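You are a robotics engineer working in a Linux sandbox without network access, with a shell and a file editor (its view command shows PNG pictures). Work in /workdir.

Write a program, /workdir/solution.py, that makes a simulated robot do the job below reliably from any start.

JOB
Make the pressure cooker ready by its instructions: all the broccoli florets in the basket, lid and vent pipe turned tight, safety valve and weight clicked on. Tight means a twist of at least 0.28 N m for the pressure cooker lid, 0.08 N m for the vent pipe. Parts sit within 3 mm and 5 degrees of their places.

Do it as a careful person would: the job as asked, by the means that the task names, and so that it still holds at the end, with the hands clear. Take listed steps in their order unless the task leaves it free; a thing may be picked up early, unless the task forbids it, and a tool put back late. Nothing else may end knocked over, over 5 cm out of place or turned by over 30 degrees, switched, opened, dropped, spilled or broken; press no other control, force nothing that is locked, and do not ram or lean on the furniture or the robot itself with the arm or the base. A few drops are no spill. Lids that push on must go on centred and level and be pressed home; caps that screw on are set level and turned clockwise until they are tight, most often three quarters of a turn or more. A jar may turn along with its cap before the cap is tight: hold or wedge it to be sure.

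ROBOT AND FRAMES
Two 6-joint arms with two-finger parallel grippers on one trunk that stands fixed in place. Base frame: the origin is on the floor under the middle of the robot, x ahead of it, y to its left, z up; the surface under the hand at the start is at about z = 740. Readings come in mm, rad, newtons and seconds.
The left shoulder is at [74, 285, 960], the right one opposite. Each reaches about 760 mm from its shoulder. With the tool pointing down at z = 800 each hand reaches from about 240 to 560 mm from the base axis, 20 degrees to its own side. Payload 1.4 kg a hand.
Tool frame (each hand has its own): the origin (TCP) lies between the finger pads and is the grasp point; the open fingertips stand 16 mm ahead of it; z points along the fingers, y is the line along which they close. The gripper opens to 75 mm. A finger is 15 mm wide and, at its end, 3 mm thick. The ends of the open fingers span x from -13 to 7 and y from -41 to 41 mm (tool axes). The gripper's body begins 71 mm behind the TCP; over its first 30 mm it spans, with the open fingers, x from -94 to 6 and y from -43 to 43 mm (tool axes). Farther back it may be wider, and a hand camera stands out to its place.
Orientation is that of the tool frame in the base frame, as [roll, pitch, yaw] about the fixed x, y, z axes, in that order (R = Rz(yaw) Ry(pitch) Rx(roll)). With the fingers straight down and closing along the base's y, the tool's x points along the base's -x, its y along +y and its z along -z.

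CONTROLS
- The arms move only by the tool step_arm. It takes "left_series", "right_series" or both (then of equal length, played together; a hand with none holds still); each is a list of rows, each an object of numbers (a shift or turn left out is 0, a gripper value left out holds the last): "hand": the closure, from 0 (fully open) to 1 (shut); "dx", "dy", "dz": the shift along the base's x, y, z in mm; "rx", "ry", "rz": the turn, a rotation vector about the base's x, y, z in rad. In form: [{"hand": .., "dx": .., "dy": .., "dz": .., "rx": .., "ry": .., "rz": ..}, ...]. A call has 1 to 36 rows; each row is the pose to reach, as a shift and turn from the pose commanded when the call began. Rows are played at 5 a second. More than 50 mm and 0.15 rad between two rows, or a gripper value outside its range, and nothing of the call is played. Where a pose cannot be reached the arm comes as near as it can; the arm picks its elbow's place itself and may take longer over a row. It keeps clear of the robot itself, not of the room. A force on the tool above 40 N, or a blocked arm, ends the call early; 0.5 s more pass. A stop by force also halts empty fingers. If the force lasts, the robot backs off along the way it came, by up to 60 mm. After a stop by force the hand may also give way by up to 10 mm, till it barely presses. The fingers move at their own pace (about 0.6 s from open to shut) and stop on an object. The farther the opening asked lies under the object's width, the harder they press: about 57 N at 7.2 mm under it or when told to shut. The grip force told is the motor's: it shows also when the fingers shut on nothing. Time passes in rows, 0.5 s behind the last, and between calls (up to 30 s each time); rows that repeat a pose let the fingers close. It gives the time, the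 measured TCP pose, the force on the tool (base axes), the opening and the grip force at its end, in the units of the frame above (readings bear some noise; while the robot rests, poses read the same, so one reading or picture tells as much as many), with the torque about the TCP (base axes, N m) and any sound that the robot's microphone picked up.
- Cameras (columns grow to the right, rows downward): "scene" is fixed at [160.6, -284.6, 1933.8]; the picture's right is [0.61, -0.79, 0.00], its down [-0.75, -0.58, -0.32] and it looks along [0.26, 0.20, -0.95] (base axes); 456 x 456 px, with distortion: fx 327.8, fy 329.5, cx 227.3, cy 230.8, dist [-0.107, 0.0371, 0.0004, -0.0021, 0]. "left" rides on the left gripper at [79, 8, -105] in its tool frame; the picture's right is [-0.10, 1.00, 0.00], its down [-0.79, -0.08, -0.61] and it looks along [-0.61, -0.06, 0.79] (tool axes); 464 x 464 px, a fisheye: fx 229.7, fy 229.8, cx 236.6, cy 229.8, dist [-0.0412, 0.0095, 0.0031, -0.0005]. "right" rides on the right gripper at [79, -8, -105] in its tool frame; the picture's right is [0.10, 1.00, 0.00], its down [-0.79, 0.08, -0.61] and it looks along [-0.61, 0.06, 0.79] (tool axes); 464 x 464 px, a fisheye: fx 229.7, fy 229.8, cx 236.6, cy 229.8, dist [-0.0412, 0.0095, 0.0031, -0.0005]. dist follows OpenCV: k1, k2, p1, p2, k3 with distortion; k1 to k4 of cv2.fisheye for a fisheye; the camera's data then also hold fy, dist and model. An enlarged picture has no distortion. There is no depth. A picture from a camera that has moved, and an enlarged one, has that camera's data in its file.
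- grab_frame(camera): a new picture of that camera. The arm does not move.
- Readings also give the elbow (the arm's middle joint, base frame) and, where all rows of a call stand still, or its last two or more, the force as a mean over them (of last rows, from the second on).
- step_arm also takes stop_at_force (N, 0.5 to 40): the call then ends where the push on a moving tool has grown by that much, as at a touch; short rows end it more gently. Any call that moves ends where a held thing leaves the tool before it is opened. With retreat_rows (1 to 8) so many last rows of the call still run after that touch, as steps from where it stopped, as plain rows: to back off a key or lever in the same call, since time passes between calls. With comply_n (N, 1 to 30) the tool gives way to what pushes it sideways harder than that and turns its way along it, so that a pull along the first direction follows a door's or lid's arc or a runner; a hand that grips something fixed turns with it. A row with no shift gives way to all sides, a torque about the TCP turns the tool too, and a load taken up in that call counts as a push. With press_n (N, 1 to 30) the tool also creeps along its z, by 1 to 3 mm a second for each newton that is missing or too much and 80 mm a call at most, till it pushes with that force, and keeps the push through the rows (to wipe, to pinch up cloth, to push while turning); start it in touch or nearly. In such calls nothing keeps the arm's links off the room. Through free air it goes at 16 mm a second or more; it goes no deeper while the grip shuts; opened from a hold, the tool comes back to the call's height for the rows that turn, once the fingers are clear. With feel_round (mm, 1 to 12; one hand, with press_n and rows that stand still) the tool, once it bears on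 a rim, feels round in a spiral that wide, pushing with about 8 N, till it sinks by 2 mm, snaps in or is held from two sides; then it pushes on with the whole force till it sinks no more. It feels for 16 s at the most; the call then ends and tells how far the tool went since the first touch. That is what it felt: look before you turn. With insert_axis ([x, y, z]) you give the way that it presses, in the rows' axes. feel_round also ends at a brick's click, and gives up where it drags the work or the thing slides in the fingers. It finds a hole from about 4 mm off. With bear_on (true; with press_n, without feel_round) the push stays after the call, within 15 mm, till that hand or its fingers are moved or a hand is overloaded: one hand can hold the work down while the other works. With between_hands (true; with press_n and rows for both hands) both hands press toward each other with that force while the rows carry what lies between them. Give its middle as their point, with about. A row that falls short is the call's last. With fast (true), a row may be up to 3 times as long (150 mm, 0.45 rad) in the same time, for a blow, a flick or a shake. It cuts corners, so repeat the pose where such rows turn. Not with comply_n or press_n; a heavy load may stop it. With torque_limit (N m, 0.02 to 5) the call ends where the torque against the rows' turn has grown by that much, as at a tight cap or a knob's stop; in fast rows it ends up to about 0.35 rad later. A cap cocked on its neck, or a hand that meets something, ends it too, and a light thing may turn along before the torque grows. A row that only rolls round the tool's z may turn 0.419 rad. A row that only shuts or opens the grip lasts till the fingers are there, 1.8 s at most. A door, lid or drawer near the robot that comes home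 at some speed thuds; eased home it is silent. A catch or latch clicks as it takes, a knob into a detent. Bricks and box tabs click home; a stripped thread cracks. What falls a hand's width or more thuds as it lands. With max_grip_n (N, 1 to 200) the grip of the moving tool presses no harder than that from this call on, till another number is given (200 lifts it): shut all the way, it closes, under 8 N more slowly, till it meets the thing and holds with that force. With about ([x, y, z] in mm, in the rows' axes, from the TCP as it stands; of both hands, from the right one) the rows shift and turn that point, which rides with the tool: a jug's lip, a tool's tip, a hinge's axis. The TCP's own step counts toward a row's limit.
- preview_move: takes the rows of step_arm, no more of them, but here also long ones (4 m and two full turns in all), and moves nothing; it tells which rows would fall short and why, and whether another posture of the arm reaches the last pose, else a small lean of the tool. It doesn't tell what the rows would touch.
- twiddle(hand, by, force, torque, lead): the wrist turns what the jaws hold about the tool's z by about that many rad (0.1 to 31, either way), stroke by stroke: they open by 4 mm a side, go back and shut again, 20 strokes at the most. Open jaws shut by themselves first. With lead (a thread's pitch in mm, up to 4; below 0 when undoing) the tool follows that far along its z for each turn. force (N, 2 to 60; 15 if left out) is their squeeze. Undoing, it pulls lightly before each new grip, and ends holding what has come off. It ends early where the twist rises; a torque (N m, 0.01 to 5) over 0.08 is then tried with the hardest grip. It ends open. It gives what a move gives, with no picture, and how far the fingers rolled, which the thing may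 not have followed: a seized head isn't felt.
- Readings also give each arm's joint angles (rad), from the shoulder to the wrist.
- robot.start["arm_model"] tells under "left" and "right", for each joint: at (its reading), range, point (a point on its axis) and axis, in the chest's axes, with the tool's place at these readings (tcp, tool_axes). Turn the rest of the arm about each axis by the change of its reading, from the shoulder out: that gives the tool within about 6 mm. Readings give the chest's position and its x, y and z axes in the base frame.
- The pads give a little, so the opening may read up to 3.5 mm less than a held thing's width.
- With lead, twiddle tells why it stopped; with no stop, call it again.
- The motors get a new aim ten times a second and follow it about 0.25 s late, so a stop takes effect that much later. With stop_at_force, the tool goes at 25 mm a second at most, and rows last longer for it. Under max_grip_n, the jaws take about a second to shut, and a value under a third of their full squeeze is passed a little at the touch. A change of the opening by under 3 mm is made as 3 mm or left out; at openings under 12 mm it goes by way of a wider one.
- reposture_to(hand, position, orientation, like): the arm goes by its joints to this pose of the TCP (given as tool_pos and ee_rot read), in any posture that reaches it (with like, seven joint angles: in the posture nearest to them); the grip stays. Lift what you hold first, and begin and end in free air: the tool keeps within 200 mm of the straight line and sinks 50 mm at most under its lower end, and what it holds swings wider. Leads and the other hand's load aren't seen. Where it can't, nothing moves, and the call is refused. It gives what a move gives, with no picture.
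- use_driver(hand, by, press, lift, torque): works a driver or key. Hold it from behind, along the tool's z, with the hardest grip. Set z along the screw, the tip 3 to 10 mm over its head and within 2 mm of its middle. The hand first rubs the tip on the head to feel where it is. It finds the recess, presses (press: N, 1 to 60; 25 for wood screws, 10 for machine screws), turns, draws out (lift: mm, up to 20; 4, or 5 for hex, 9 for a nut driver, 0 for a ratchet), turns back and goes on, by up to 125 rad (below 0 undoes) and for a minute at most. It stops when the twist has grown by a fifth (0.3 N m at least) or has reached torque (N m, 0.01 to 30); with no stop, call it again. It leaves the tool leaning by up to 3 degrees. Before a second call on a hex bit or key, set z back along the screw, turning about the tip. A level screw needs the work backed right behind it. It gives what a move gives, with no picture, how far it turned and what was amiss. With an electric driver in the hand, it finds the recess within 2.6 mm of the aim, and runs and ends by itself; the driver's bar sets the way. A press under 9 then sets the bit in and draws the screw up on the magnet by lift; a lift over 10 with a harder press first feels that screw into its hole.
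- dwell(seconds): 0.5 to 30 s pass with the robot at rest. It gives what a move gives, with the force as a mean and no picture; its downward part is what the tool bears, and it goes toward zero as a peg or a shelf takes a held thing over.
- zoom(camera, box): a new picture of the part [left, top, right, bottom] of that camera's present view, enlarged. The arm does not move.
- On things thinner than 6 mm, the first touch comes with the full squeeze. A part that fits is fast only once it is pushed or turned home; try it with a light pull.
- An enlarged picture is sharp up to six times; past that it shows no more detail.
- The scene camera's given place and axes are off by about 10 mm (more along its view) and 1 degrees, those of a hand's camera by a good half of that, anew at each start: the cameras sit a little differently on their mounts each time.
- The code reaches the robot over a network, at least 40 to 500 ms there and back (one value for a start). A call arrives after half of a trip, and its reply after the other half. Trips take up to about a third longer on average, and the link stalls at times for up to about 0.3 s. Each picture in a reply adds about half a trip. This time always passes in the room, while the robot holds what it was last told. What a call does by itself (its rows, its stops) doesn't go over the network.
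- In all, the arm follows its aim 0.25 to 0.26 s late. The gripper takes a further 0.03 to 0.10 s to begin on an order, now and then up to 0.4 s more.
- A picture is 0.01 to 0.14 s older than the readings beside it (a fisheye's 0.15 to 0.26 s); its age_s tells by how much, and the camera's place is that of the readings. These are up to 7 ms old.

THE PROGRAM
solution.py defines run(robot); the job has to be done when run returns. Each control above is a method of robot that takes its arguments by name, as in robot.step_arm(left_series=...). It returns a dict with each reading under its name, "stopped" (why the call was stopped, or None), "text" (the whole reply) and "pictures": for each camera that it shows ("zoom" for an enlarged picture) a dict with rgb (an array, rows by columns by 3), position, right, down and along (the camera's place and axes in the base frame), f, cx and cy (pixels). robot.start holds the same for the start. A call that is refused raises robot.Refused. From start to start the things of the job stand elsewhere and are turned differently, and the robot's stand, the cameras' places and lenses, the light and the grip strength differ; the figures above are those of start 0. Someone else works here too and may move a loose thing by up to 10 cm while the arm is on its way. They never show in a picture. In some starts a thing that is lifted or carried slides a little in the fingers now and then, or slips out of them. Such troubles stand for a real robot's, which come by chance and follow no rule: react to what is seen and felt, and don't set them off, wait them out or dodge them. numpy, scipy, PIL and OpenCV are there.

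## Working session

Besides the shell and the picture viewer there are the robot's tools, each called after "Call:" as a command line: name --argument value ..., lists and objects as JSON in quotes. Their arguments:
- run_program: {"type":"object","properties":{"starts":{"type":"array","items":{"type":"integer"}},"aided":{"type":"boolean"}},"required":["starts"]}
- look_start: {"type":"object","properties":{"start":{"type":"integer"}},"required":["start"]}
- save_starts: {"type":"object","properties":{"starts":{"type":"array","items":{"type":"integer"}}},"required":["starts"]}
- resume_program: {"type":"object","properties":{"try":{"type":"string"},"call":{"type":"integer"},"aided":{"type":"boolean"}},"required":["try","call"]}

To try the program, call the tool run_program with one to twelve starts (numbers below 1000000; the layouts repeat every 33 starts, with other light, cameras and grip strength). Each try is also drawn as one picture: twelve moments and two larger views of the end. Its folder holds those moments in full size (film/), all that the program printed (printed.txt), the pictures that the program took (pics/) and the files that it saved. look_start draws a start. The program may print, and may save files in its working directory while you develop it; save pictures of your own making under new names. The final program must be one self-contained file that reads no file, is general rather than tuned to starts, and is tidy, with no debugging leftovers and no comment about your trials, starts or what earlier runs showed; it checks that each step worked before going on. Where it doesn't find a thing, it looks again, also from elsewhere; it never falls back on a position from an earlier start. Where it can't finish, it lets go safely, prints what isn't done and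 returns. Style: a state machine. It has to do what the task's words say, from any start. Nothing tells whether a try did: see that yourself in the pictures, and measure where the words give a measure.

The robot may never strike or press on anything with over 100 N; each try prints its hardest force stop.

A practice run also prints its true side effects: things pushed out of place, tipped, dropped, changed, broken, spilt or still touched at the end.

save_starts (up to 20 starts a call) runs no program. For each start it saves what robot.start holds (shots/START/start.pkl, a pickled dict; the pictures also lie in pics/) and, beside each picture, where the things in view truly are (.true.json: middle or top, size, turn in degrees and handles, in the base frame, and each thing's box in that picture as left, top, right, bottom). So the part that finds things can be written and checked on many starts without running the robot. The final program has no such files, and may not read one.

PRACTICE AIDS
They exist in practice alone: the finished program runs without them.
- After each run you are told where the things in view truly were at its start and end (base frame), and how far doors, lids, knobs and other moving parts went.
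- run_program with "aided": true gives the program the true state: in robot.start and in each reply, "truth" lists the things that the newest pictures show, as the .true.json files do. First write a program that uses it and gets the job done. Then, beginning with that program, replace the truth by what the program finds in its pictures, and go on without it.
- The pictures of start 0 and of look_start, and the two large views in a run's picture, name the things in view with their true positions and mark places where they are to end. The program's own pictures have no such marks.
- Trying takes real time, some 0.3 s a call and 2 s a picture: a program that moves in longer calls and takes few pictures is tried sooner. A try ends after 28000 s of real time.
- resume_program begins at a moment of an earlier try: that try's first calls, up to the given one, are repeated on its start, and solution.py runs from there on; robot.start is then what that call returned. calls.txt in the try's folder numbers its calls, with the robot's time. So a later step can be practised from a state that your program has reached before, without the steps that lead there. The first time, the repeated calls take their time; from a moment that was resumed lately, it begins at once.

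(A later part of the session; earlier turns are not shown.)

```bash
cd /workdir && cat dev/src/80_job.py
```

```text
# ---------------------------------------------------------------- the job's states

TRIVET_SEAT, BASKET_SEAT, RING_SEAT, LID_SEAT = 5.0, 30.0, 110.0, 108.0
PIPE_SEAT, VALVE_SEAT, WEIGHT_SEAT = STUD - 9.5 * UP, SOCKET - 7 * UP, STUD + 6 * UP
STEPS = {"put_trivet": "trivet in the pot", "put_basket": "basket on the trivet", "put_florets": "florets in the basket",
         "put_ring": "sealing ring on the pot", "put_lid": "lid on the pot", "tighten_lid": "lid turned tight",
         "put_pipe": "vent pipe turned tight", "put_valve": "safety valve clicked on", "put_weight": "weight clicked on"}
SECOND_LOOKS = rad([0, 70, 70])
MOST_TROUBLES = 8


class Job(Bench):
    """Each state does a step, checks it and names the state that comes next."""

    def __init__(self, robot):
        super().__init__(robot)
        self.troubles, self.undone = collections.Counter(), list(STEPS)
        self.way, self.pot_placed, self.aboard, self.greens = None, False, {}, np.zeros((0, 2))

    def next_step(self, done=None):
        self.undone = [step for step in self.undone if step != done]
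        return self.undone[0] if self.undone else "finish"

    def look_around(self):
        self.survey((0, 8, -8)[sum(self.troubles.values()) % 3])
        return "draw_lid"

    def draw_lid(self):
        """Pull a far lid within reach while the pot is not yet under the arm."""
        arm, lid = self.left, self.lid
        for _ in range(6):
            farther = shifted(lid.frame, 15 * toward(arm.reach.bearing(lid.place)))
            if arm.reach.distance(lid.place) < 640 or taking_effort(arm, lid, farther, self.room(lid)) < np.inf:
                return "clear_way"
            self.pull_lid_nearer()
        raise Trouble("the lid does not come within reach")

    def loose(self):
        return [thing for thing in self.things[1:] if thing.frame is not None and not self.over_pot(thing)]

    def clear_way(self):
        """Set aside what stands in the pot's way, or could not be taken once the pot is in its place."""
        self.way, in_the_way = plan_way(self.pot, self.left.reach.foot, self.chart, self.loose())
        pot, lid = Pot(), Lid()
        pot.frame = pose([*self.way[-1], TABLE], turn(self.left.reach.bearing(self.way[-1]) * UP))
        lid.frame = raised(pot.frame, LID_SEAT)
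        cooker = np.vstack([pot.obstacles(), lid.obstacles()]) + [0, 0, 0, 14, 0]
        for thing in self.loose():
            room = self.room(thing, self.pot, *self.aboard)
            free, beside = (min(taking_effort(arm, thing, thing.frame, one) for arm in self.arms)
                            for one in (room, Room(self.chart, [room.posts, cooker])))
            if thing not in in_the_way and beside > free + 6:
                in_the_way.append(thing)
            if beside > free + 1: print("   shadow", thing.name, free, beside)
        print("   way", self.way[-1], self.left.reach.distance(self.way[-1]), [one.name for one in in_the_way])
        keep_off = np.vstack([[[*point, SOLID, 100, 0] for point in self.way], [*self.way[-1], SOLID, 145, 0], cooker])
        for thing in in_the_way:
            self.fetch(thing, keep_off=keep_off)
        return "slide_pot"

    def slide_pot(self):
        """Slide the pot along its way, by its brim or else by the knob of its tight lid."""
        arm, pot = self.left, self.pot
        handle = self.lid if self.lid in self.aboard else pot
        grips, drawbacks, _ = (np.array(part) for part in zip(*handle.grips()))
        grips = (spun(np.eye(4), ALL_ROUND)[:, None] @ grips).reshape(-1, 4, 4)
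        for attempt in range(7):
            self.pot_placed = flat_distance(pot.place, self.way[-1]) < 14 + 4 * attempt
            if self.pot_placed:
                return self.next_step()
            way = self.way[min(np.argmin(np.linalg.norm(self.way - pot.place[:2], axis=1)) + 1, len(self.way) - 1):]
            swing = 0.0 if self.aboard else wrap(2 * (arm.reach.bearing(way[-1]) - heading(pot.frame[:, 0]))) / 2
            frames = np.array([handle.frame] + [
                shifted(turned(handle.frame, turn(share * swing * UP)), [*(point - pot.place[:2]), 0])
                for point, share in zip(way, np.linspace(0, 1, len(way) + 1)[1:])])
            tools = frames[:, None] @ grips
            costs = effort(arm, tools, self.room(pot, *self.aboard), handle.opening)
            costs[0] = effort(arm, tools[0], self.room(pot, handle), handle.opening)
            reached = np.sum(np.cumsum(costs, 0) < np.inf, 0)
            pulling = np.mean(np.sum(unit(np.diff(frames[:, :2, 3], axis=0))[:, None]
                                     * unit(tools[1:, :, :2, 3] - frames[1:, None, :2, 3]), 2), 0)
            total = (costs[0] + np.mean(np.where(costs < np.inf, costs, 25), 0) + np.tile(drawbacks, len(ALL_ROUND))
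                     - 4 * pulling * (handle is pot) + np.where(reached > 1, 0, np.inf))
            best = total.argmin()
            if total[best] == np.inf:
                raise Trouble("the pot is out of reach")
            if self.grasp(arm, handle, tools[0, best]):
                self.drag_pot(frames[:reached[best]] @ inverse(frames[0]) @ arm.tool)
        raise Trouble("the pot does not come to its place")

    def drag_pot(self, tools):
        """Pull the pot along, make up for its lag, ease the strain and see where it has got to."""
        arm, pot = self.left, self.pot
        hold = inverse(arm.tool) @ pot.frame
        arm.follow(list(tools), 60.0)
        lag = (tools[-1] - arm.tool)[:3, 3] * [1, 1, 0]
        for share in (1, -0.7):
            arm.steer(shifted(arm.tool, share * lag), 40.0)
        frame = arm.tool @ hold
        self.let_go(arm, arm.held.release, 60)
        self.move_pot(frame)
        if self.lid in self.aboard:
            self.look_at_lid()
        else:
            self.move_pot(pot.find_turn([self.look_into_pot(15)], pot.frame))

    def stow(self, thing):
        """Note that a thing rides with the pot from now on."""
        self.aboard[thing] = inverse(self.pot.frame) @ thing.frame

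    def move_pot(self, frame):
        self.pot.frame = frame
        for thing, local in self.aboard.items():
            thing.frame = frame @ local

    def over_pot(self, thing):
        """Whether a thing is in or on the pot. What lies on the table may be under its brim."""
        return thing.frame is not None and (flat_distance(thing.place, self.pot.place)
                                            < (self.lid.radius if thing.place[2] > TABLE + 50 else 78))

    def handiest(self, tools, room, opening, turn_by=0.0):
        """Of those poses, one that suits the left arm and is turned by about that angle from its present one."""
        angles = np.array([gap(tool, self.left.tool)[1] for tool in tools])
        return tools[np.argmin(effort(self.left, tools, room, opening) + 3 * np.abs(angles - turn_by))]

    def look_down(self, place, turn_by=0.0):
        """A picture from straight over that place."""
        arm, room = self.left, self.room()
        tool = self.handiest(spun(pose(place), ALL_ROUND) @ grip([60, 0, 0], 85, 0), room, FULL_OPENING, turn_by)
        self.use(arm)
        arm.travel(arm.drawn_in(tool), room, FULL_OPENING)
        return arm.view()

    def look_into_pot(self, spread=8, turn_by=0.0):
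        """A picture from over the pot's middle, with the pot measured in it."""
        for _ in range(3):
            view = self.look_down(self.pot.middle, turn_by)
            frame = self.pot.measure(view, spread)
            if frame is not None:
                self.move_pot(frame)
                return view
            spread = 15
            self.search(self.left, self.pot)
            self.move_pot(self.pot.frame)
        raise Trouble("the pot cannot be made out")

    def find_in_pot(self, thing, height, spread):
        """Measure a round thing that should lie at that height in the pot, if need be from several sides."""
        for turn_by in SECOND_LOOKS:
            view = self.look_into_pot(turn_by=turn_by)
            thing.frame = shifted(thing.frame, (self.pot.place[2] + height - thing.place[2]) * UP)
            frame = thing.measure(view, 15 if turn_by else spread, seated=True)
            if frame is not None:
                thing.frame = frame
                return inverse(self.pot.frame) @ frame
        thing.frame = None
        raise Trouble("the %s is not in the pot" % thing.name)

    def sight_pot(self):
        """Measure the pot past the thing in the left hand."""
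        view = self.left.view()
        self.check_hold(self.left, view)
        frame = self.pot.measure(view.past(self.left.held), 4)
        if frame is None:
            raise Trouble("the pot is not where it was")
        return frame

    def bring_to_pot(self, thing, seats, drop):
        """Set a thing on one of those seats in the pot's frame, letting go that high over it."""
        arm, pot = self.left, self.pot
        self.fetch(thing, pot.frame @ raised(seats, max(drop, 0)))
        seat = raised(inverse(pot.frame) @ self.easiest(arm, pot.frame @ raised(seats, drop)), -drop)
        depth = max(pot.top - seat[2, 3], 10)
        arm.travel(arm.drawn_in(pot.frame @ raised(seat, depth + 14) @ inverse(arm.hold)), self.room())
        for _ in range(3):
            self.move_pot(self.sight_pot())
            goal = pot.frame @ raised(seat, depth + 8)
            miss = flat_distance(apply(inverse(goal), thing.place), (0, 0))
            arm.settle(goal @ inverse(arm.hold), 40.0)
            if miss < 1.2:
                break
        if depth > 20:
            arm.settle(pot.frame @ raised(seat, depth / 2) @ inverse(arm.hold), 40.0)
        return self.leave_in_pot(thing, pot.frame @ raised(seat, drop) @ inverse(arm.hold))

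    def leave_in_pot(self, thing, tool):
        arm = self.left
        arm.line(tool, 25.0, stop_at_force=14)
        if arm.opening < thing.width[0] or gap(arm.tool, tool)[0] > 8:
            raise Trouble("the %s did not get to its seat" % thing.name)
        tool = arm.tool
        self.let_go(arm, thing.release, self.under_brim(tool))
        return tool

    def under_brim(self, tool):
        """How far the tool has to rise to be clear of the pot."""
        return max(self.pot.place[2] + self.pot.top + 35 - tool[2, 3], 30)

    def put_in_pot(self, thing, height, drop, play):
        """Seat a round thing in the pot, and shift it until it is seen to be in the middle, within that play."""
        arm, pot = self.left, self.pot
        tool = None if self.over_pot(thing) else self.bring_to_pot(thing, spun(pose(height * UP), ALL_ROUND), drop)
        for _ in range(5):
            local = self.find_in_pot(thing, height, 15 if tool is None else 5)
            print("   seated", thing.name, local[:3, 3], np.degrees(tilt_of(local)))
            if norm(local[:2, 3]) < play and tilt_of(local) < rad(3) and abs(local[2, 3] - height) < 6:
                return self.stow(thing)
            if tool is None:
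                tools = (thing.stances(raised(thing.frame, max(drop, 0)))[:, None]
                         @ np.array([one for one, _, unfitness in thing.grips() if not unfitness])).reshape(-1, 4, 4)
                tool = tools[effort(arm, tools, self.room(thing), thing.release).argmin()]
            arm.travel(arm.drawn_in(raised(tool, self.under_brim(tool))), self.room(thing), thing.release)
            arm.settle(raised(tool, 1 if drop < 0 else -0.5), 50.0)
            arm.shut(thing.squeeze)
            shift = -pot.frame[:3, :2] @ local[:2, 3]
            arm.held, arm.hold, arm.lifted = thing, inverse(arm.tool) @ thing.frame, False
            tool = shifted(arm.tool, shift)
            arm.steer(raised(arm.tool, 4), 20.0)
            arm.settle(raised(tool, 4), 20.0, 0.4)
            tool = self.leave_in_pot(thing, raised(tool, -1 if drop < 0 else 0.5))
        raise Trouble("the %s does not sit in the middle of the pot" % thing.name)

    def put_trivet(self):
        self.put_in_pot(self.trivet, TRIVET_SEAT, -1.0, 1.9)
        return self.next_step("put_trivet")

    def put_basket(self):
        self.put_in_pot(self.basket, BASKET_SEAT, -1.0, 1.6)
        return self.next_step("put_basket")

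    def greens_in_basket(self):
        """The points of a 2 mm grid in the pot's frame at which the basket shows broccoli."""
        view = self.look_into_pot()
        grid = np.mgrid[-70:71:2, -70:71:2, BASKET_SEAT + 24:BASKET_SEAT + 25].T.reshape(-1, 3)
        grid = grid[np.hypot(grid[:, 0], grid[:, 1]) < 64]
        tint = tints(view.sample(view.sharp, view.project(apply(self.pot.frame, grid)))) - self.left.table_tint
        return grid[Floret.coloured(tint), :2]

    def put_florets(self):
        floret = next((one for one in self.florets if one not in self.aboard), None)
        if floret is None:
            self.put_in_pot(self.basket, BASKET_SEAT, -1.0, 1.9)
            return self.next_step("put_florets")
        if not self.over_pot(floret):
            slots = spun(np.eye(4), rad(np.arange(0, 360, 6))) @ pose([-28, 0, BASKET_SEAT + 3])
            crowding = np.array([np.sum(np.linalg.norm(self.greens - slot[:2, 3], axis=1) < 27) for slot in slots])
            self.bring_to_pot(floret, slots[crowding < crowding.min() + 10], 23.0)
            floret.frame = raised(floret.frame, -23)
        before, self.greens = self.greens, self.greens_in_basket()
        print("   greens", len(self.greens) * 4)
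        if 4 * (len(self.greens) - len(before)) < Floret.area[0]:
            floret.frame, floret.fitted = None, False
            raise Trouble("the floret is not in the basket")
        self.stow(floret)
        return "put_florets"

    def put_ring(self):
        self.put_in_pot(self.ring, RING_SEAT, 2.5, 2.4)
        return self.next_step("put_ring")

    def put_lid(self):
        if not self.over_pot(self.lid):
            self.lower_lid()
        before = self.pot.frame
        self.lid.level = before[2, 3] + LID_SEAT
        self.lid.frame = shifted(self.lid.frame, (self.lid.level - self.lid.place[2]) * UP)
        self.look_at_lid()
        local = inverse(before) @ self.lid.frame
        if norm(local[:2, 3]) < 6 and local[2, 3] < LID_SEAT + 4.5 and tilt_of(local) < rad(2.5):
            return self.next_step("put_lid")
        self.move_pot(before)
        self.fetch(self.lid, keep_off=self.pot.obstacles())
        self.undone.insert(0, "put_ring")
        raise Trouble("the lid lay askew")

    def lower_lid(self):
        arm, pot, lid = self.left, self.pot, self.lid
        seats = spun(pose(LID_SEAT * UP), ALL_ROUND)
        self.fetch(lid, pot.frame @ seats)
        seat = inverse(pot.frame) @ self.easiest(arm, pot.frame @ seats)
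        tool = pot.frame @ raised(seat, 35) @ inverse(arm.hold)
        aside = np.array([shifted(tool, side * tool[:3, 1]) for side in (-120, 120)])
        arm.travel(aside[np.argmin(effort(arm, aside, self.room(), lid.release))], self.room())
        frame = self.sight_pot()
        print("   pot past lid", frame[:3, 3] - pot.place)
        if flat_distance(frame[:3, 3], pot.place) > 4:
            self.move_pot(frame)
        arm.travel(pot.frame @ raised(seat, 30) @ inverse(arm.hold), self.room())
        self.check_hold(arm)
        arm.settle(pot.frame @ raised(seat, 16) @ inverse(arm.hold), 30.0, 0.6)
        arm.line(pot.frame @ raised(seat, -2) @ inverse(arm.hold), 12.0, stop_at_force=14)
        height = apply(inverse(pot.frame), (arm.tool @ arm.hold)[:3, 3])[2]
        print("   lid down at", height, arm.force, arm.stopped)
        if arm.opening < lid.width[0] or height > LID_SEAT + 4.5:
            raise Trouble("the lid does not go down over the rim")
        self.let_go(arm, lid.release)

    def look_at_lid(self):
        """Measure the lid on the pot from above."""
        lid, pot = self.lid, self.pot
        for _ in range(3):
            view = self.look_down(lid.middle + 20 * UP)
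            frame = lid.measure(view, 12)
            if frame is not None:
                frame = lid.find_turn([view], frame)
                swing = heading(frame[:, 0]) - heading((pot.frame @ self.aboard[lid])[:, 0]) if lid in self.aboard else 0.0
                self.move_pot(shifted(turned(pot.frame, turn(swing * UP)), (frame[:3, 3] - pot.place) * [1, 1, 0]))
                lid.frame = frame
                print("   lid", lid.place - self.pot.place, np.degrees(tilt_of(lid.frame)), np.degrees(heading(lid.frame[:, 0])))
                return
            self.search(self.left, lid)
        raise Trouble("the lid cannot be made out")

    def wound_back(self, thing, opening):
        """The upright grip on a thing that leaves the wrist most room to turn it clockwise, and that room."""
        arm = self.left
        tools = spun(levelled(thing.frame), rad(np.arange(0, 360, 5))) @ thing.grip(0)
        free = effort(arm, tools, self.room(thing), opening) < np.inf
        room = np.array([np.argmin(np.r_[np.roll(free, -index - 1)[::-1], False]) for index in range(len(free))])
        if room.max() < 6:
            raise Trouble("there is no room to turn the " + thing.name)
        return tools[room.argmax()], rad(5) * (room.max() - 1)

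    def tighten(self, thing, torque, press, step, least_turn, most_turn):
        """Turn a thing clockwise, stroke by stroke, until it twice resists with that torque. True if it does.

        Resistance before the least turn counts only once it has been met with three separate grips.
        """
        arm, last, jams = self.left, thing.wound + most_turn, 0
        for _ in range(30):
            tool, room = self.wound_back(thing, thing.opening)
            if not self.grasp(arm, thing, tool):
                raise Trouble("the %s is not where it was" % thing.name)
            frame = thing.frame
            made = arm.twist(thing.place, room - rad(15), step, press_n=press, torque_limit=torque)
            print("   twisted", np.degrees(made), np.degrees(room), np.degrees(thing.wound + made))
            if "torque" in str(arm.stopped):
                firmer = 1.0 if thing.wound + made > least_turn else 1.3
                made += arm.twist(thing.place, rad(15), rad(1.5), press_n=press, torque_limit=firmer * torque)
                print("   again", np.degrees(made))
            jams = jams + 1 if "torque" in str(arm.stopped) else 0
            self.let_go(arm, thing.release, 30)
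            thing.frame, thing.wound = spun(frame, [-made])[0], thing.wound + made
            if jams >= (1 if thing.wound > least_turn else 3):
                return True
            if thing.wound > last:
                break
        return False

    def tighten_lid(self):
        if not any(self.tighten(self.lid, torque, 28, rad(4), rad(70), rad(240)) for torque in (0.45, 0.36)):
            raise Trouble("the lid does not get tight")
        self.look_at_lid()
        self.stow(self.lid)
        return self.next_step("tighten_lid")

    def sight_lid(self, *covers):
        frame = self.lid.measure(self.left.view().past(*covers), 8)
        if frame is None:
            raise Trouble("the lid is not where it was")
        self.lid.frame = frame

    def line_up(self, thing, mark, edges, mouth):
        """Hold a fitting over the mouth of its seat, by pictures that show both it and a mark on the lid.

        Mark and mouth are frames on the lid. Gives the fitting's frame at the mouth.
        """
        arm, lid = self.left, self.lid
        height = 1.6 * (thing.radius + 4)
        arm.travel(lid.frame @ raised(mouth, height) @ inverse(arm.hold), self.room())
        thing.frame = arm.tool @ arm.hold
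        self.sight_lid(thing)
        for attempt in range(6):
            view = arm.close_view(apply(lid.frame @ mouth, 0.8 * height * UP), 22 + thing.radius)
            self.check_hold(arm, view)
            found = fit(view.past(thing), edges, lid.frame @ mark, leeway(2.5, 0.4, 0.004, 0.15), 3)
            if found.score > 0.27 and found.seen > 0.3:
                swing = heading(apply(inverse(lid.frame), found.place)) - heading(mark[:3, 3])
                lid.frame = spun(lid.frame, [swing])[0]
                lid.frame = shifted(lid.frame, found.place - (lid.frame @ mark)[:3, 3])
            miss = inverse(lid.frame @ mouth) @ thing.frame
            print("   miss", miss[:3, 3], np.degrees(miss[:2, 2]), round(found.score, 2))
            if norm(miss[:2, 3]) < 0.7 + 0.15 * attempt and tilt_of(miss) < rad(1.5):
                break
            arm.steer(lid.frame @ raised(mouth, height) @ inverse(arm.hold), 20.0)
        return lid.frame @ mouth

    def put_on_lid(self, thing, mark, edges, mouth):
        """Fetch a fitting and slide it onto its seat, of which the mouth is a point on the lid."""
        arm, lid, depth = self.left, self.lid, thing.depth
        mouths = spun(pose(mouth), ALL_ROUND)
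        self.fetch(thing, lid.frame @ raised(mouths, -depth))
        clicks = arm.clicks
        mouth = raised(inverse(lid.frame) @ self.easiest(arm, lid.frame @ raised(mouths, -depth)), depth)
        for attempt in range(4):
            goal = self.line_up(thing, mark, edges, mouth)
            arm.settle(raised(goal, 3) @ inverse(arm.hold), 20.0, 0.6, 2)
            arm.lower(raised(goal, -depth) @ inverse(arm.hold))
            if attempt > 1:
                arm.play([arm.tool] * 3, press_n=8, feel_round=3)
            thing.frame = arm.tool @ arm.hold
            self.sight_lid(thing)
            self.check_hold(arm)
            local = apply(inverse(lid.frame @ mouth), thing.place)
            say(arm, "on lid %s" % local)
            if local[2] < -thing.least_depth and norm(local[:2]) < 3:
                thing.clicked = arm.clicks > clicks
                return self.let_go(arm, thing.release, 30)
            arm.line(raised(arm.tool, 15), 20.0)
        raise Trouble("the %s does not go onto its seat" % thing.name)

    def sits_on_lid(self, thing, seat, above):
        """Whether a look from close by shows the fitting upright on that point of the lid, or up to so much above."""
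        arm, lid = self.left, self.lid
        self.aboard.pop(thing, None)
        if not self.over_pot(thing):
            return False
        axes = levelled(thing.frame)[:3, :3]
        for turn_by in SECOND_LOOKS:
            thing.frame = pose(apply(lid.frame, seat), axes)
            tool = self.handiest(spun(thing.frame, ALL_ROUND) @ thing.grip(0), self.room(thing), thing.opening, turn_by)
            arm.travel(raised(tool, 36), self.room(), thing.opening)
            self.sight_lid()
            thing.frame = pose(apply(lid.frame, seat + above / 2 * UP), axes)
            view = arm.close_view(thing.middle, 30)
            found = max((fit(view, thing.seated_edges or thing.edges, frame, leeway(1.5, 1 + above / 2, 0.02, 0.2), 4, thing.pivot)
                         for frame in spun(thing.frame, thing.twists)), key=lambda one: one.score)
            local = apply(inverse(lid.frame), found.place) - seat
            print("   sits", thing.name, local, np.degrees(tilt_of(found.frame)), round(found.score, 2))
            if found.score > thing.least_score and norm(local[:2]) < 3 and -3.5 < local[2] < above + 2.5:
                thing.frame, thing.level, thing.fitted = found.frame, apply(lid.frame, seat)[2] + above / 2, True
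                self.stow(thing)
                return True
        if not thing.clicked and thing.wound < np.pi:
            thing.frame, thing.fitted = None, False
        return False

    def mount(self, thing, seat, above, mark, edges, mouth):
        """See to it that a fitting stands on its seat, or up to so much above it."""
        if not self.sits_on_lid(thing, seat, above) and not thing.clicked and thing.wound < np.pi:
            thing.wound = 0.0
            self.put_on_lid(thing, mark, edges, mouth)
            if not self.sits_on_lid(thing, seat, above):
                raise Trouble("the %s does not stand on its seat" % thing.name)

    def put_pipe(self):
        self.mount(self.pipe, PIPE_SEAT, 5, pose(STUD), stud_edges, STUD)
        if not self.tighten(self.pipe, 0.12, 5, rad(8), rad(950), rad(2000)):
            raise Trouble("the vent pipe does not get tight")
        self.look_at_lid()
        if not self.sits_on_lid(self.pipe, PIPE_SEAT, 0):
            raise Trouble("the vent pipe is not screwed down")
        return self.next_step("put_pipe")

    def click_on(self, thing, seat):
        """Press a fitting home with the shut fingertips, and listen for its click."""
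        arm = self.left
        tools = spun(levelled(thing.frame), ALL_ROUND) @ grip([1, 0, thing.top], FINGERTIP, 0)
        tool, clicks = self.handiest(tools, self.room(thing), 0.0), arm.clicks
        arm.travel(raised(tool, 14), self.room(), 0.0)
        arm.settle(raised(tool, 4), 20.0, 0.7)
        arm.line(tool, 10.0)
        for force in (20, 30, 30):
            arm.play([arm.tool] * 12, press_n=force)
            say(arm, "pressed")
            thing.clicked |= arm.clicks > clicks
            if thing.clicked:
                break
        arm.line(raised(tool, 15), 20.0)
        if not self.sits_on_lid(thing, seat, 0) or not thing.clicked:
            raise Trouble("the %s has not clicked on" % thing.name)

    def put_valve(self):
        self.mount(self.valve, VALVE_SEAT, 3, pose(SOCKET), socket_edges, SOCKET)
        self.click_on(self.valve, VALVE_SEAT)
        return self.next_step("put_valve")

    def put_weight(self):
        pipe = pose(PIPE_SEAT, levelled(inverse(self.lid.frame) @ self.pipe.frame)[:3, :3])
        self.mount(self.weight, WEIGHT_SEAT, 4, pipe, pipe_edges, PIPE_SEAT + self.pipe.top * UP)
        self.click_on(self.weight, WEIGHT_SEAT)
        return self.next_step("put_weight")

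    def recover(self):
        """Free the hands, see where the pot is now, and take up the work again."""
        for arm in self.arms:
            self.free_hand(arm)
        if self.chart is None:
            return "look_around"
        if "put_lid" not in self.undone:
            self.look_at_lid()
        elif not self.over_pot(self.lid):
            if not self.pot_placed:
                return "clear_way" if self.way is not None or self.troubles["put_trivet"] > 3 else "draw_lid"
            self.look_into_pot()
            if "put_ring" in self.undone and flat_distance(self.pot.place, self.way[-1]) > 25:
                return "clear_way"
        crowded = (self.wanted in self.loose() and self.wanted.small and self.wanted.fitted
                   and flat_distance(self.wanted.place, self.pot.place) < CROWDED)
        return "clear_way" if crowded else self.next_step()

    def finish(self):
        """Bring the hands clear and tell how far the job has got."""
        for arm in self.arms:
            with contextlib.suppress(Trouble):
                self.free_hand(arm)
            with contextlib.suppress(Trouble):
                self.park(arm)
        print("Not done: " + ", ".join(STEPS[step] for step in self.undone) if self.undone else "Done.")
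        return None


def carry_out(job, state):
    while state is not None:
        try:
            state = getattr(job, state)()
        except Trouble as trouble:
            print("Trouble: %s." % trouble)
            job.troubles[job.next_step()] += 1
            state = "recover" if job.troubles[job.next_step()] < MOST_TROUBLES else "finish"


def run(robot):
    carry_out(Job(robot), "look_around")
```

```bash
cd /workdir && cat dev/src/45_things.py
```

```text
# ---------------------------------------------------------------- the things and how each is seen and held

SOLID = -1000.0
STEEL, WOOD, RUBBER = (-0.9, -0.24), (-0.3, 1.0), (-3.0, -0.75)
ALL_ROUND = rad(np.arange(0, 360, 10))
LYING = turn([0, np.pi / 2, 0]) @ turn([0, 0, np.pi / 6])


def grip(point, depth, lean, yaw=0.0):
    """The tool's pose when it pinches the point that far ahead of the TCP. Leaning forward raises its heel."""
    axes = tool_axes(rad(yaw), rad(lean))
    return pose(point - depth * axes[:, 2], axes)


def is_lying(frame):
    return tilt_of(frame) > rad(45)


class Thing:
    """A part, and where it was last seen. Its frame has the origin under its middle and z up.

    posts are upright tubes (x, y, inner and outer radius, top) that stand for it in planning.
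    Its edges are fitted about the point at the pivot's height. The fingers open to "opening" to take it and to
    "release" to let go, and read a "width" while they hold it.
    """
    name, radius, top, pivot = "", 0.0, 0.0, 0.0
    width, opening, release, squeeze = (0.0, 0.0), FULL_OPENING, FULL_OPENING, 60.0
    leans, speed = (0, 10, -10, 20, -20, 30, -30, 38, 45), 50.0
    symmetry = ALL_ROUND
    small, flank, bands, edges, seated_edges = False, None, None, None, None
    least_score, tilting, swinging = 0.4, 0.02, 0.06

    def __init__(self):
        self.frame, self.level, self.mark, self.fitted = None, TABLE, object(), False
        self.wound, self.clicked = 0.0, False

    @property
    def place(self):
        return self.frame[:3, 3]

    @property
    def middle(self):
        return apply(self.frame, self.pivot * UP)

    @property
    def plumb(self):
        """Its frame, set upright about its middle unless it lies on its side."""
        if is_lying(self.frame):
            return self.frame
        return turned(self.frame, turn_onto(self.frame[:3, 2], UP), self.middle)

    @property
    def bottom(self):
        """The height of what it rests on."""
        return self.place[2] - (self.flank if self.flank and is_lying(self.frame) else 0)

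    def posts(self):
        return [(0, 0, SOLID, self.radius, self.top)]

    def obstacles(self):
        if is_lying(self.frame):
            return np.array([[*apply(self.frame, self.top / 2 * UP)[:2], SOLID, np.hypot(self.radius, self.top / 2),
                              self.level + 2 * self.radius]])
        posts = np.array(self.posts(), float)
        posts[:, :2] = apply(self.frame, posts[:, :3] * [1, 1, 0])[:, :2]
        posts[:, 4] += self.place[2]
        return posts

    def balls(self):
        """Balls in the thing's frame that stand for it while it is carried."""
        if self.small:
            return np.array([[0, 0, self.top / 2, max(self.radius, self.top / 2), 0]])
        middles = np.vstack([circle(self.radius - 5, 5, 24), circle(self.radius / 2, 5, 8)])
        return np.column_stack([middles, np.tile([5.0, 0.0], (len(middles), 1))])

    def hull(self, margin=0.0):
        return apply(self.frame, turned_body([(self.radius + margin, 0), (self.radius + margin, self.top)], count=16))

    def solids(self):
        """Convex bodies that cover what the thing hides."""
        return [self.hull(2.0)]

    def grips(self):
        """Grips in the thing's frame, what speaks against each, and what against using it to put the thing in place."""
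        return [(self.grip(lean), 0.0, self.unfitness(lean)) for lean in self.leans]

    def unfitness(self, lean):
        return 0.0

    def stances(self, frame):
        """The frames that a thing in this frame might as well have."""
        if is_lying(frame):
            return spun(frame, np.arctan2(frame[2, 1], frame[2, 0]) + np.array([0, np.pi]))
        return spun(frame, self.symmetry)

    def motion_since(self, before):
        """How the thing has moved from that frame. A round thing's turn about its own axis does not count."""
        frame = self.frame
        if self.symmetry is ALL_ROUND:
            frame = pose(self.place, levelled(before, frame[:3, 2])[:3, :3])
        return frame @ inverse(before)

    def lying_frames(self, spot, count):
        """Frames of the thing on its side, with its middle over the spot."""
        return [pose(spot + self.flank * UP - self.top / 2 * toward(yaw), turn(yaw * UP) @ LYING)
                for yaw in np.arange(count) * 2 * np.pi / count]

    def rests(self, spot):
        """The frames in which the thing may be set down on a spot."""
        if self.flank and is_lying(self.frame):
            return [spot] + self.lying_frames(spot[:3, 3], 8)
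        return spun(spot, np.arange(0, 2 * np.pi / len(self.symmetry) - 0.01, rad(40)))

    def find_turn(self, views, frame):
        return frame

    def measure(self, view, spread, seated=False):
        """The thing's frame by that picture, if it is within about that spread of where it was."""
        freedom = leeway(spread, min(spread / 2, 3 + spread / 4), min(self.tilting, 0.02) if seated else self.tilting)
        found = fit(view, seated and self.seated_edges or self.edges, self.plumb, freedom, spread, self.pivot)
        if found.score > self.least_score + 0.8 * max(0.3 - found.seen, 0) and found.seen > 0.18:
            return found.frame


def turn_by_contrast(views, frame, angles, inside, outside, colour):
    """The frame turned to where the points inside differ most from those outside in that colour."""
    frames, gains = spun(frame, angles), np.zeros(len(angles))
    for view in views:
        pixels = [view.project(np.array([apply(one, points) for one in frames])) for points in (inside, outside)]
        change = np.sum((view.sample(view.sharp, pixels[1]) - view.sample(view.sharp, pixels[0])) * colour, -1)
        gains += np.mean(np.clip(change, -0.3, 1.0) * view.shows(pixels[0]) * view.shows(pixels[1]), 1)
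    return frames[np.argmax(ndimage.gaussian_filter1d(gains, 2, mode="wrap"))]


class Pot(Thing):
    name, radius, top, pivot = "pot", 92.0, 114.0, 112.0
    width, opening, release = (11.0, 24.0), 42.0, 42.0
    tilting = 0.01
    bands = [(55, 112, *STEEL)]
    edges = staticmethod(pot_edges)

    def posts(self):
        return [(0, 0, 77, 92, 114)] + [(x, y, SOLID, 16, 87) for x in (-107, 107) for y in (-11, 11)]

    def hull(self, margin=0.0):
        handles = [(x, y, z) for x in (-124 - margin, 124 + margin) for y in (-26, 26) for z in (68, 88)]
        return np.vstack([super().hull(margin), apply(self.frame, handles)])

    def grips(self):
        brim = np.array([0, 84.5, 109])
        return [(turned(grip(brim, 2, lean, yaw), turn([rad(-skew), 0, 0]), brim), skew / 5, 0.0)
                for lean in (0, 15, 30) for yaw in (0, 180) for skew in (0, 10, 20, 30, 38)]

    def find_turn(self, views, frame):
        inside = np.array([(x, y, 80) for x in (-114, -104, 104, 114) for y in (-20, -10, 0, 10, 20)], float)
        outside = inside @ turn(rad(45) * UP)
        return turn_by_contrast(views, frame, rad(np.arange(-90, 90, 3)), inside, outside, np.add(GREY, DARK))


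class Trivet(Thing):
    name, radius, top, pivot = "trivet", 73.0, 25.0, 23.0
    width, opening, release = (0.8, 6.5), 20.0, 14.0
    symmetry = rad([0, 120, 240])
    bands = [(45, 23, *WOOD), (85, 23, *WOOD), (70.5, 23, -0.75, 0.2)]
    edges, seated_edges = staticmethod(trivet_edges), staticmethod(seated_trivet_edges)

    def posts(self):
        return [(0, 0, SOLID, 11, 25), (0, 0, 68, 73, 25)]

    def solids(self):
        return []

    def grips(self):
        inward = [(grip([-26, 0, 21], 7, lean), 0.0, 0.0 if 0 < lean < 20 else np.inf)
                  for lean in (10, 16, 4, 25, 35, 45, -15)]
        return inward + [(grip([-40, 0, 21], 7, lean, 180), 2.0, np.inf) for lean in (0, 15, 30, 45)]

    def find_turn(self, views, frame):
        spokes = spun(np.eye(4), self.symmetry)
        inside, outside = (np.vstack([apply(spoke, [(-out, side, 24) for out in range(18, 62, 4) for side in sides])
                                      for spoke in spokes]) for sides in ((0, 0), (-7, 7)))
        return turn_by_contrast(views, frame, rad(np.arange(-60, 60, 1.0)), inside, outside, GREY)

    def measure(self, view, spread, seated=False):
        frame = super().measure(view, spread, seated)
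        return frame if frame is None else self.find_turn([view], frame)


class Basket(Thing):
    name, radius, top, pivot = "basket", 73.0, 74.0, 40.0
    width, opening, release = (13.0, 22.0), 42.0, 32.0
    bands = [(50, 40, *STEEL), (85, 40, *WOOD)]
    edges, seated_edges = staticmethod(basket_edges), staticmethod(seated_basket_edges)

    def posts(self):
        return [(0, 0, SOLID, 10, 74), (0, 0, 66, 73, 40)]

    def grip(self, lean):
        return grip([0, 0, 65], 5, lean)

    def solids(self):
        return [apply(self.frame, turned_body(profile, count=24)) for profile in ([(75, 0), (75, 41)], [(11, 40), (11, 76)])]


class Ring(Thing):
    name, radius, top, pivot = "ring", 87.0, 9.0, 4.5
    width, opening, release, squeeze = (3.0, 12.0), 26.0, 17.0, 25.0
    tilting = 0.06
    bands = [(83.5, 4.5, *RUBBER)]
    edges = staticmethod(ring_edges)

    def posts(self):
        return [(0, 0, 80, 87, 9)]

    def solids(self):
        hoops = np.stack([apply(self.frame, circle(radius, height, 36)) for radius in (78, 89) for height in (-1, 10)], 1)
        return np.concatenate([hoops, np.roll(hoops, 1, 0)], 1)

    def grips(self):
        return [(grip([0, 83.5, 4.5], 13.5 + lean / 15, lean, yaw), lean / 8, 0.0)
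                for lean in (0, 15, 30) for yaw in (0, 180)]


class Lid(Thing):
    name, radius, top, pivot = "lid", 98.0, 58.0, 14.0
    width, opening, release = (36.0, 49.0), 66.0, 60.0
    leans = (0, 10, -10, 20, 30, 38, 45, 52)
    bands = [(60, 24, *STEEL), (110, 14, *WOOD)]
    edges = staticmethod(lid_edges)

    def posts(self):
        return [(0, 0, SOLID, 23, 58), (0, 0, SOLID, 76, 25), (0, 0, SOLID, 98, 16)]

    def solids(self):
        return [apply(self.frame, turned_body([(radius + 2, 0), (radius + 2, top + 1)], count=24))
                for _, _, _, radius, top in self.posts()]

    def grip(self, lean):
        return grip([0, 0, 47], 3, lean)

    def unfitness(self, lean):
        """A hand that leans far sees little of the pot past the lid."""
        return 25.0 * (lean > 30)

    def find_turn(self, views, frame):
        """By the socket's dark hole or the red valve in it, and by the brass pipe on the stud."""
        marks = ((SOCKET, 34.5, 2.5, 8.5), (SOCKET, 46, 4, 17), (STUD, 36, 5, 16))
        inside = np.vstack([circle(radius, height, 12, centre) for centre, height, radius, _ in marks])
        outside = np.vstack([circle(radius, height, 12, centre) for centre, height, _, radius in marks])
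        colours = np.repeat([(0.45, 0.35, 0), (-1.2, 1.7, -0.5), (0, -1.5, 1.5)], 12, 0)
        return turn_by_contrast(views, frame, rad(np.arange(0, 360, 1.0)), inside, outside, colours)


class FarLid(Lid):
    """The lid where it can only be dragged: the hand lies low and the fingertips just get round knob, socket or stud."""
    width, opening, release, speed = (4.0, 49.0), 70.0, 70.0, 30.0
    symmetry = [0.0]
    edges = staticmethod(far_lid_edges)

    def grips(self):
        return ([(grip([0, 0, 50], depth, lean, yaw), depth / 4, np.inf)
                 for lean in (50, 55, 59, 63, 67) for depth in (6, 11, 15) for yaw in range(0, 360, 10)]
                + [(grip([boss[0], 0, 33], 14, lean, facing + yaw), 8 + abs(yaw) / 10, np.inf)
                   for boss, facing in ((SOCKET, 0), (STUD, 180)) for lean in (52, 57, 60) for yaw in range(-40, 41, 10)])


class FarthestLid(FarLid):
    """The lid beyond even that reach. The hand lies on its side and nips the knob, clear of socket and stud."""
    width, opening, release, speed = (16.0, 33.0), 36.0, 38.0, 20.0

    def grips(self):
        grips = []
        for lean, side, yaw, half in itertools.product((70, 75), (-1, 1), range(30, 126, 5), (0, 180)):
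            axes = tool_axes(rad(90 * side), rad(lean), 0.0)
            tool = pose([-16.5, 0, 30.5] + axes @ [0, np.sign(axes[2, 1]) * self.opening / 2, -FINGERTIP], axes)
            drawback = 25 + (75 - lean) / 2 + max(abs(yaw - 78) - 35, 0) / 4
            grips.append((spun(np.eye(4), [rad(half - side * yaw)])[0] @ tool, drawback, np.inf))
        return grips


class Floret(Thing):
    """It lies on its side, with the origin under its head and x pointing away from its stem."""
    name, radius, top, pivot, small = "floret", 30.0, 41.0, 21.0, True
    width, opening, release, squeeze = (24.0, 58.0), 68.0, 58.0, 12.0
    symmetry = [0.0]
    area = (500, 3200)

    @staticmethod
    def coloured(tint):
        return (tint[..., 0] < -0.36) & (tint[..., 1] > 0.1)

    def posts(self):
        return [(0, 0, SOLID, 14, 41), (0, 12, SOLID, 12, 35), (0, -12, SOLID, 12, 35), (-26, 0, SOLID, 11, 28)]

    def measure(self, view, spread):
        """The head may hide the stem from the side, so a floret that has not moved keeps its heading."""
        patches = blobs(view, self, self.level + self.pivot)
        place, pixels = min(patches, key=lambda one: flat_distance(one[0], self.place), default=(None, None))
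        if place is not None and flat_distance(place, self.place) < 2 * spread + 10:
            light = view.sharp[pixels[:, 1].astype(int), pixels[:, 0].astype(int), 1]
            stem = light > np.mean(np.percentile(light, [30, 95]))
            points = view.on_level(pixels, self.level + self.pivot)
            head = points[~stem].mean(0)
            at_rest = self.fitted and flat_distance(head, self.place) < 14
            ahead = self.frame[:3, 0] if at_rest else head - points[stem].mean(0)
            return pose([*head[:2], self.level], turn(heading(ahead) * UP))

    def grips(self):
        yaws = (0, 20, -20, 40, -40, 65, -65, 90, -90, 120, -120, 155, -155, 180)
        return [(grip([-9 * np.sin(rad(yaw)) ** 2, 0, 20], 7, lean, yaw), 14 * abs(np.sin(rad(yaw))) ** 1.5, 0.0)
                for lean in (0, 12, -12, 25, 40) for yaw in yaws]


class Fitting(Thing):
    """A small part that goes onto the lid upright, and may be found lying on its flank."""
    small, twists = True, [0.0]
    leans = (0, 15, -15, 30, 40, 45, 50, 55, -35, -40, -45, -50, 75, -75, 90, -90)

    def unfitness(self, lean):
        return np.inf if lean else 0.0

    def measure(self, view, spread):
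        guesses = spun(raised(self.plumb, (self.level - self.bottom) / 2), self.twists)
        if not self.fitted:
            patches = [place for place, _ in blobs(view, self, self.level + self.flank)]
            spot = np.r_[min(patches, key=lambda one: flat_distance(one, self.place), default=self.place)[:2], self.level]
            guesses, spread = [pose(spot), pose(spot, turn(rad(30) * UP))] + self.lying_frames(spot, 12), 7
        fits = [fit(view, self.edges, guess, leeway(spread, 3 + spread / 10, 0.025, 0.2), spread, self.pivot) for guess in guesses]
        found = max(fits, key=lambda one: one.score)
        if found.score > self.least_score and found.seen > 0.3:
            return found.frame


class Valve(Fitting):
    name, radius, top, pivot, flank = "safety valve", 9.0, 20.0, 14.0, 9.0
    width, opening, release = (14.0, 20.5), 38.0, 30.0
    area, swinging = (170, 700), 0.005
    depth, least_depth = 4.5, 0.8
    edges, seated_edges = staticmethod(valve_edges), staticmethod(seated_valve_edges)

    @staticmethod
    def coloured(tint):
        return tint[..., 0] > 0.42

    def grip(self, lean):
        return grip([0, 0, 14], 11.5 + abs(lean) / 50, lean)


class Weight(Fitting):
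    name, radius, top, pivot, flank = "weight", 15.0, 33.0, 22.0, 15.0
    width, opening, release = (26.0, 32.5), 50.0, 42.0
    area, depth, least_depth = (330, 1500), 13.0, 6.5
    edges = staticmethod(weight_edges)

    @staticmethod
    def coloured(tint):
        warmth = tint[..., 0] + tint[..., 1]
        return (warmth < -0.15) & (warmth + 0.4 * tint[..., 2] < -0.42) & (tint[..., 2] < -0.25) & (tint[..., 0] > -0.4)

    def grip(self, lean):
        return grip([0, 0, 13], 8, lean)


class Pipe(Fitting):
    name, radius, top, pivot, flank = "vent pipe", 10.0, 32.0, 12.0, 8.5
    width, opening, release = (5.0, 21.0), 32.0, 24.0
    area, twists, least_score = (130, 800), rad([0, 20, -20]), 0.33
    depth, least_depth = 5.3, 2.6
    edges = staticmethod(pipe_edges)

    @staticmethod
    def coloured(tint):
        return (tint[..., 1] > 0.31) & (np.abs(tint[..., 0]) < 0.25)

    def grip(self, lean):
        return grip([0, 0, 24], max(8 + abs(lean) / 20, 11 - abs(lean) / 10), lean)
```

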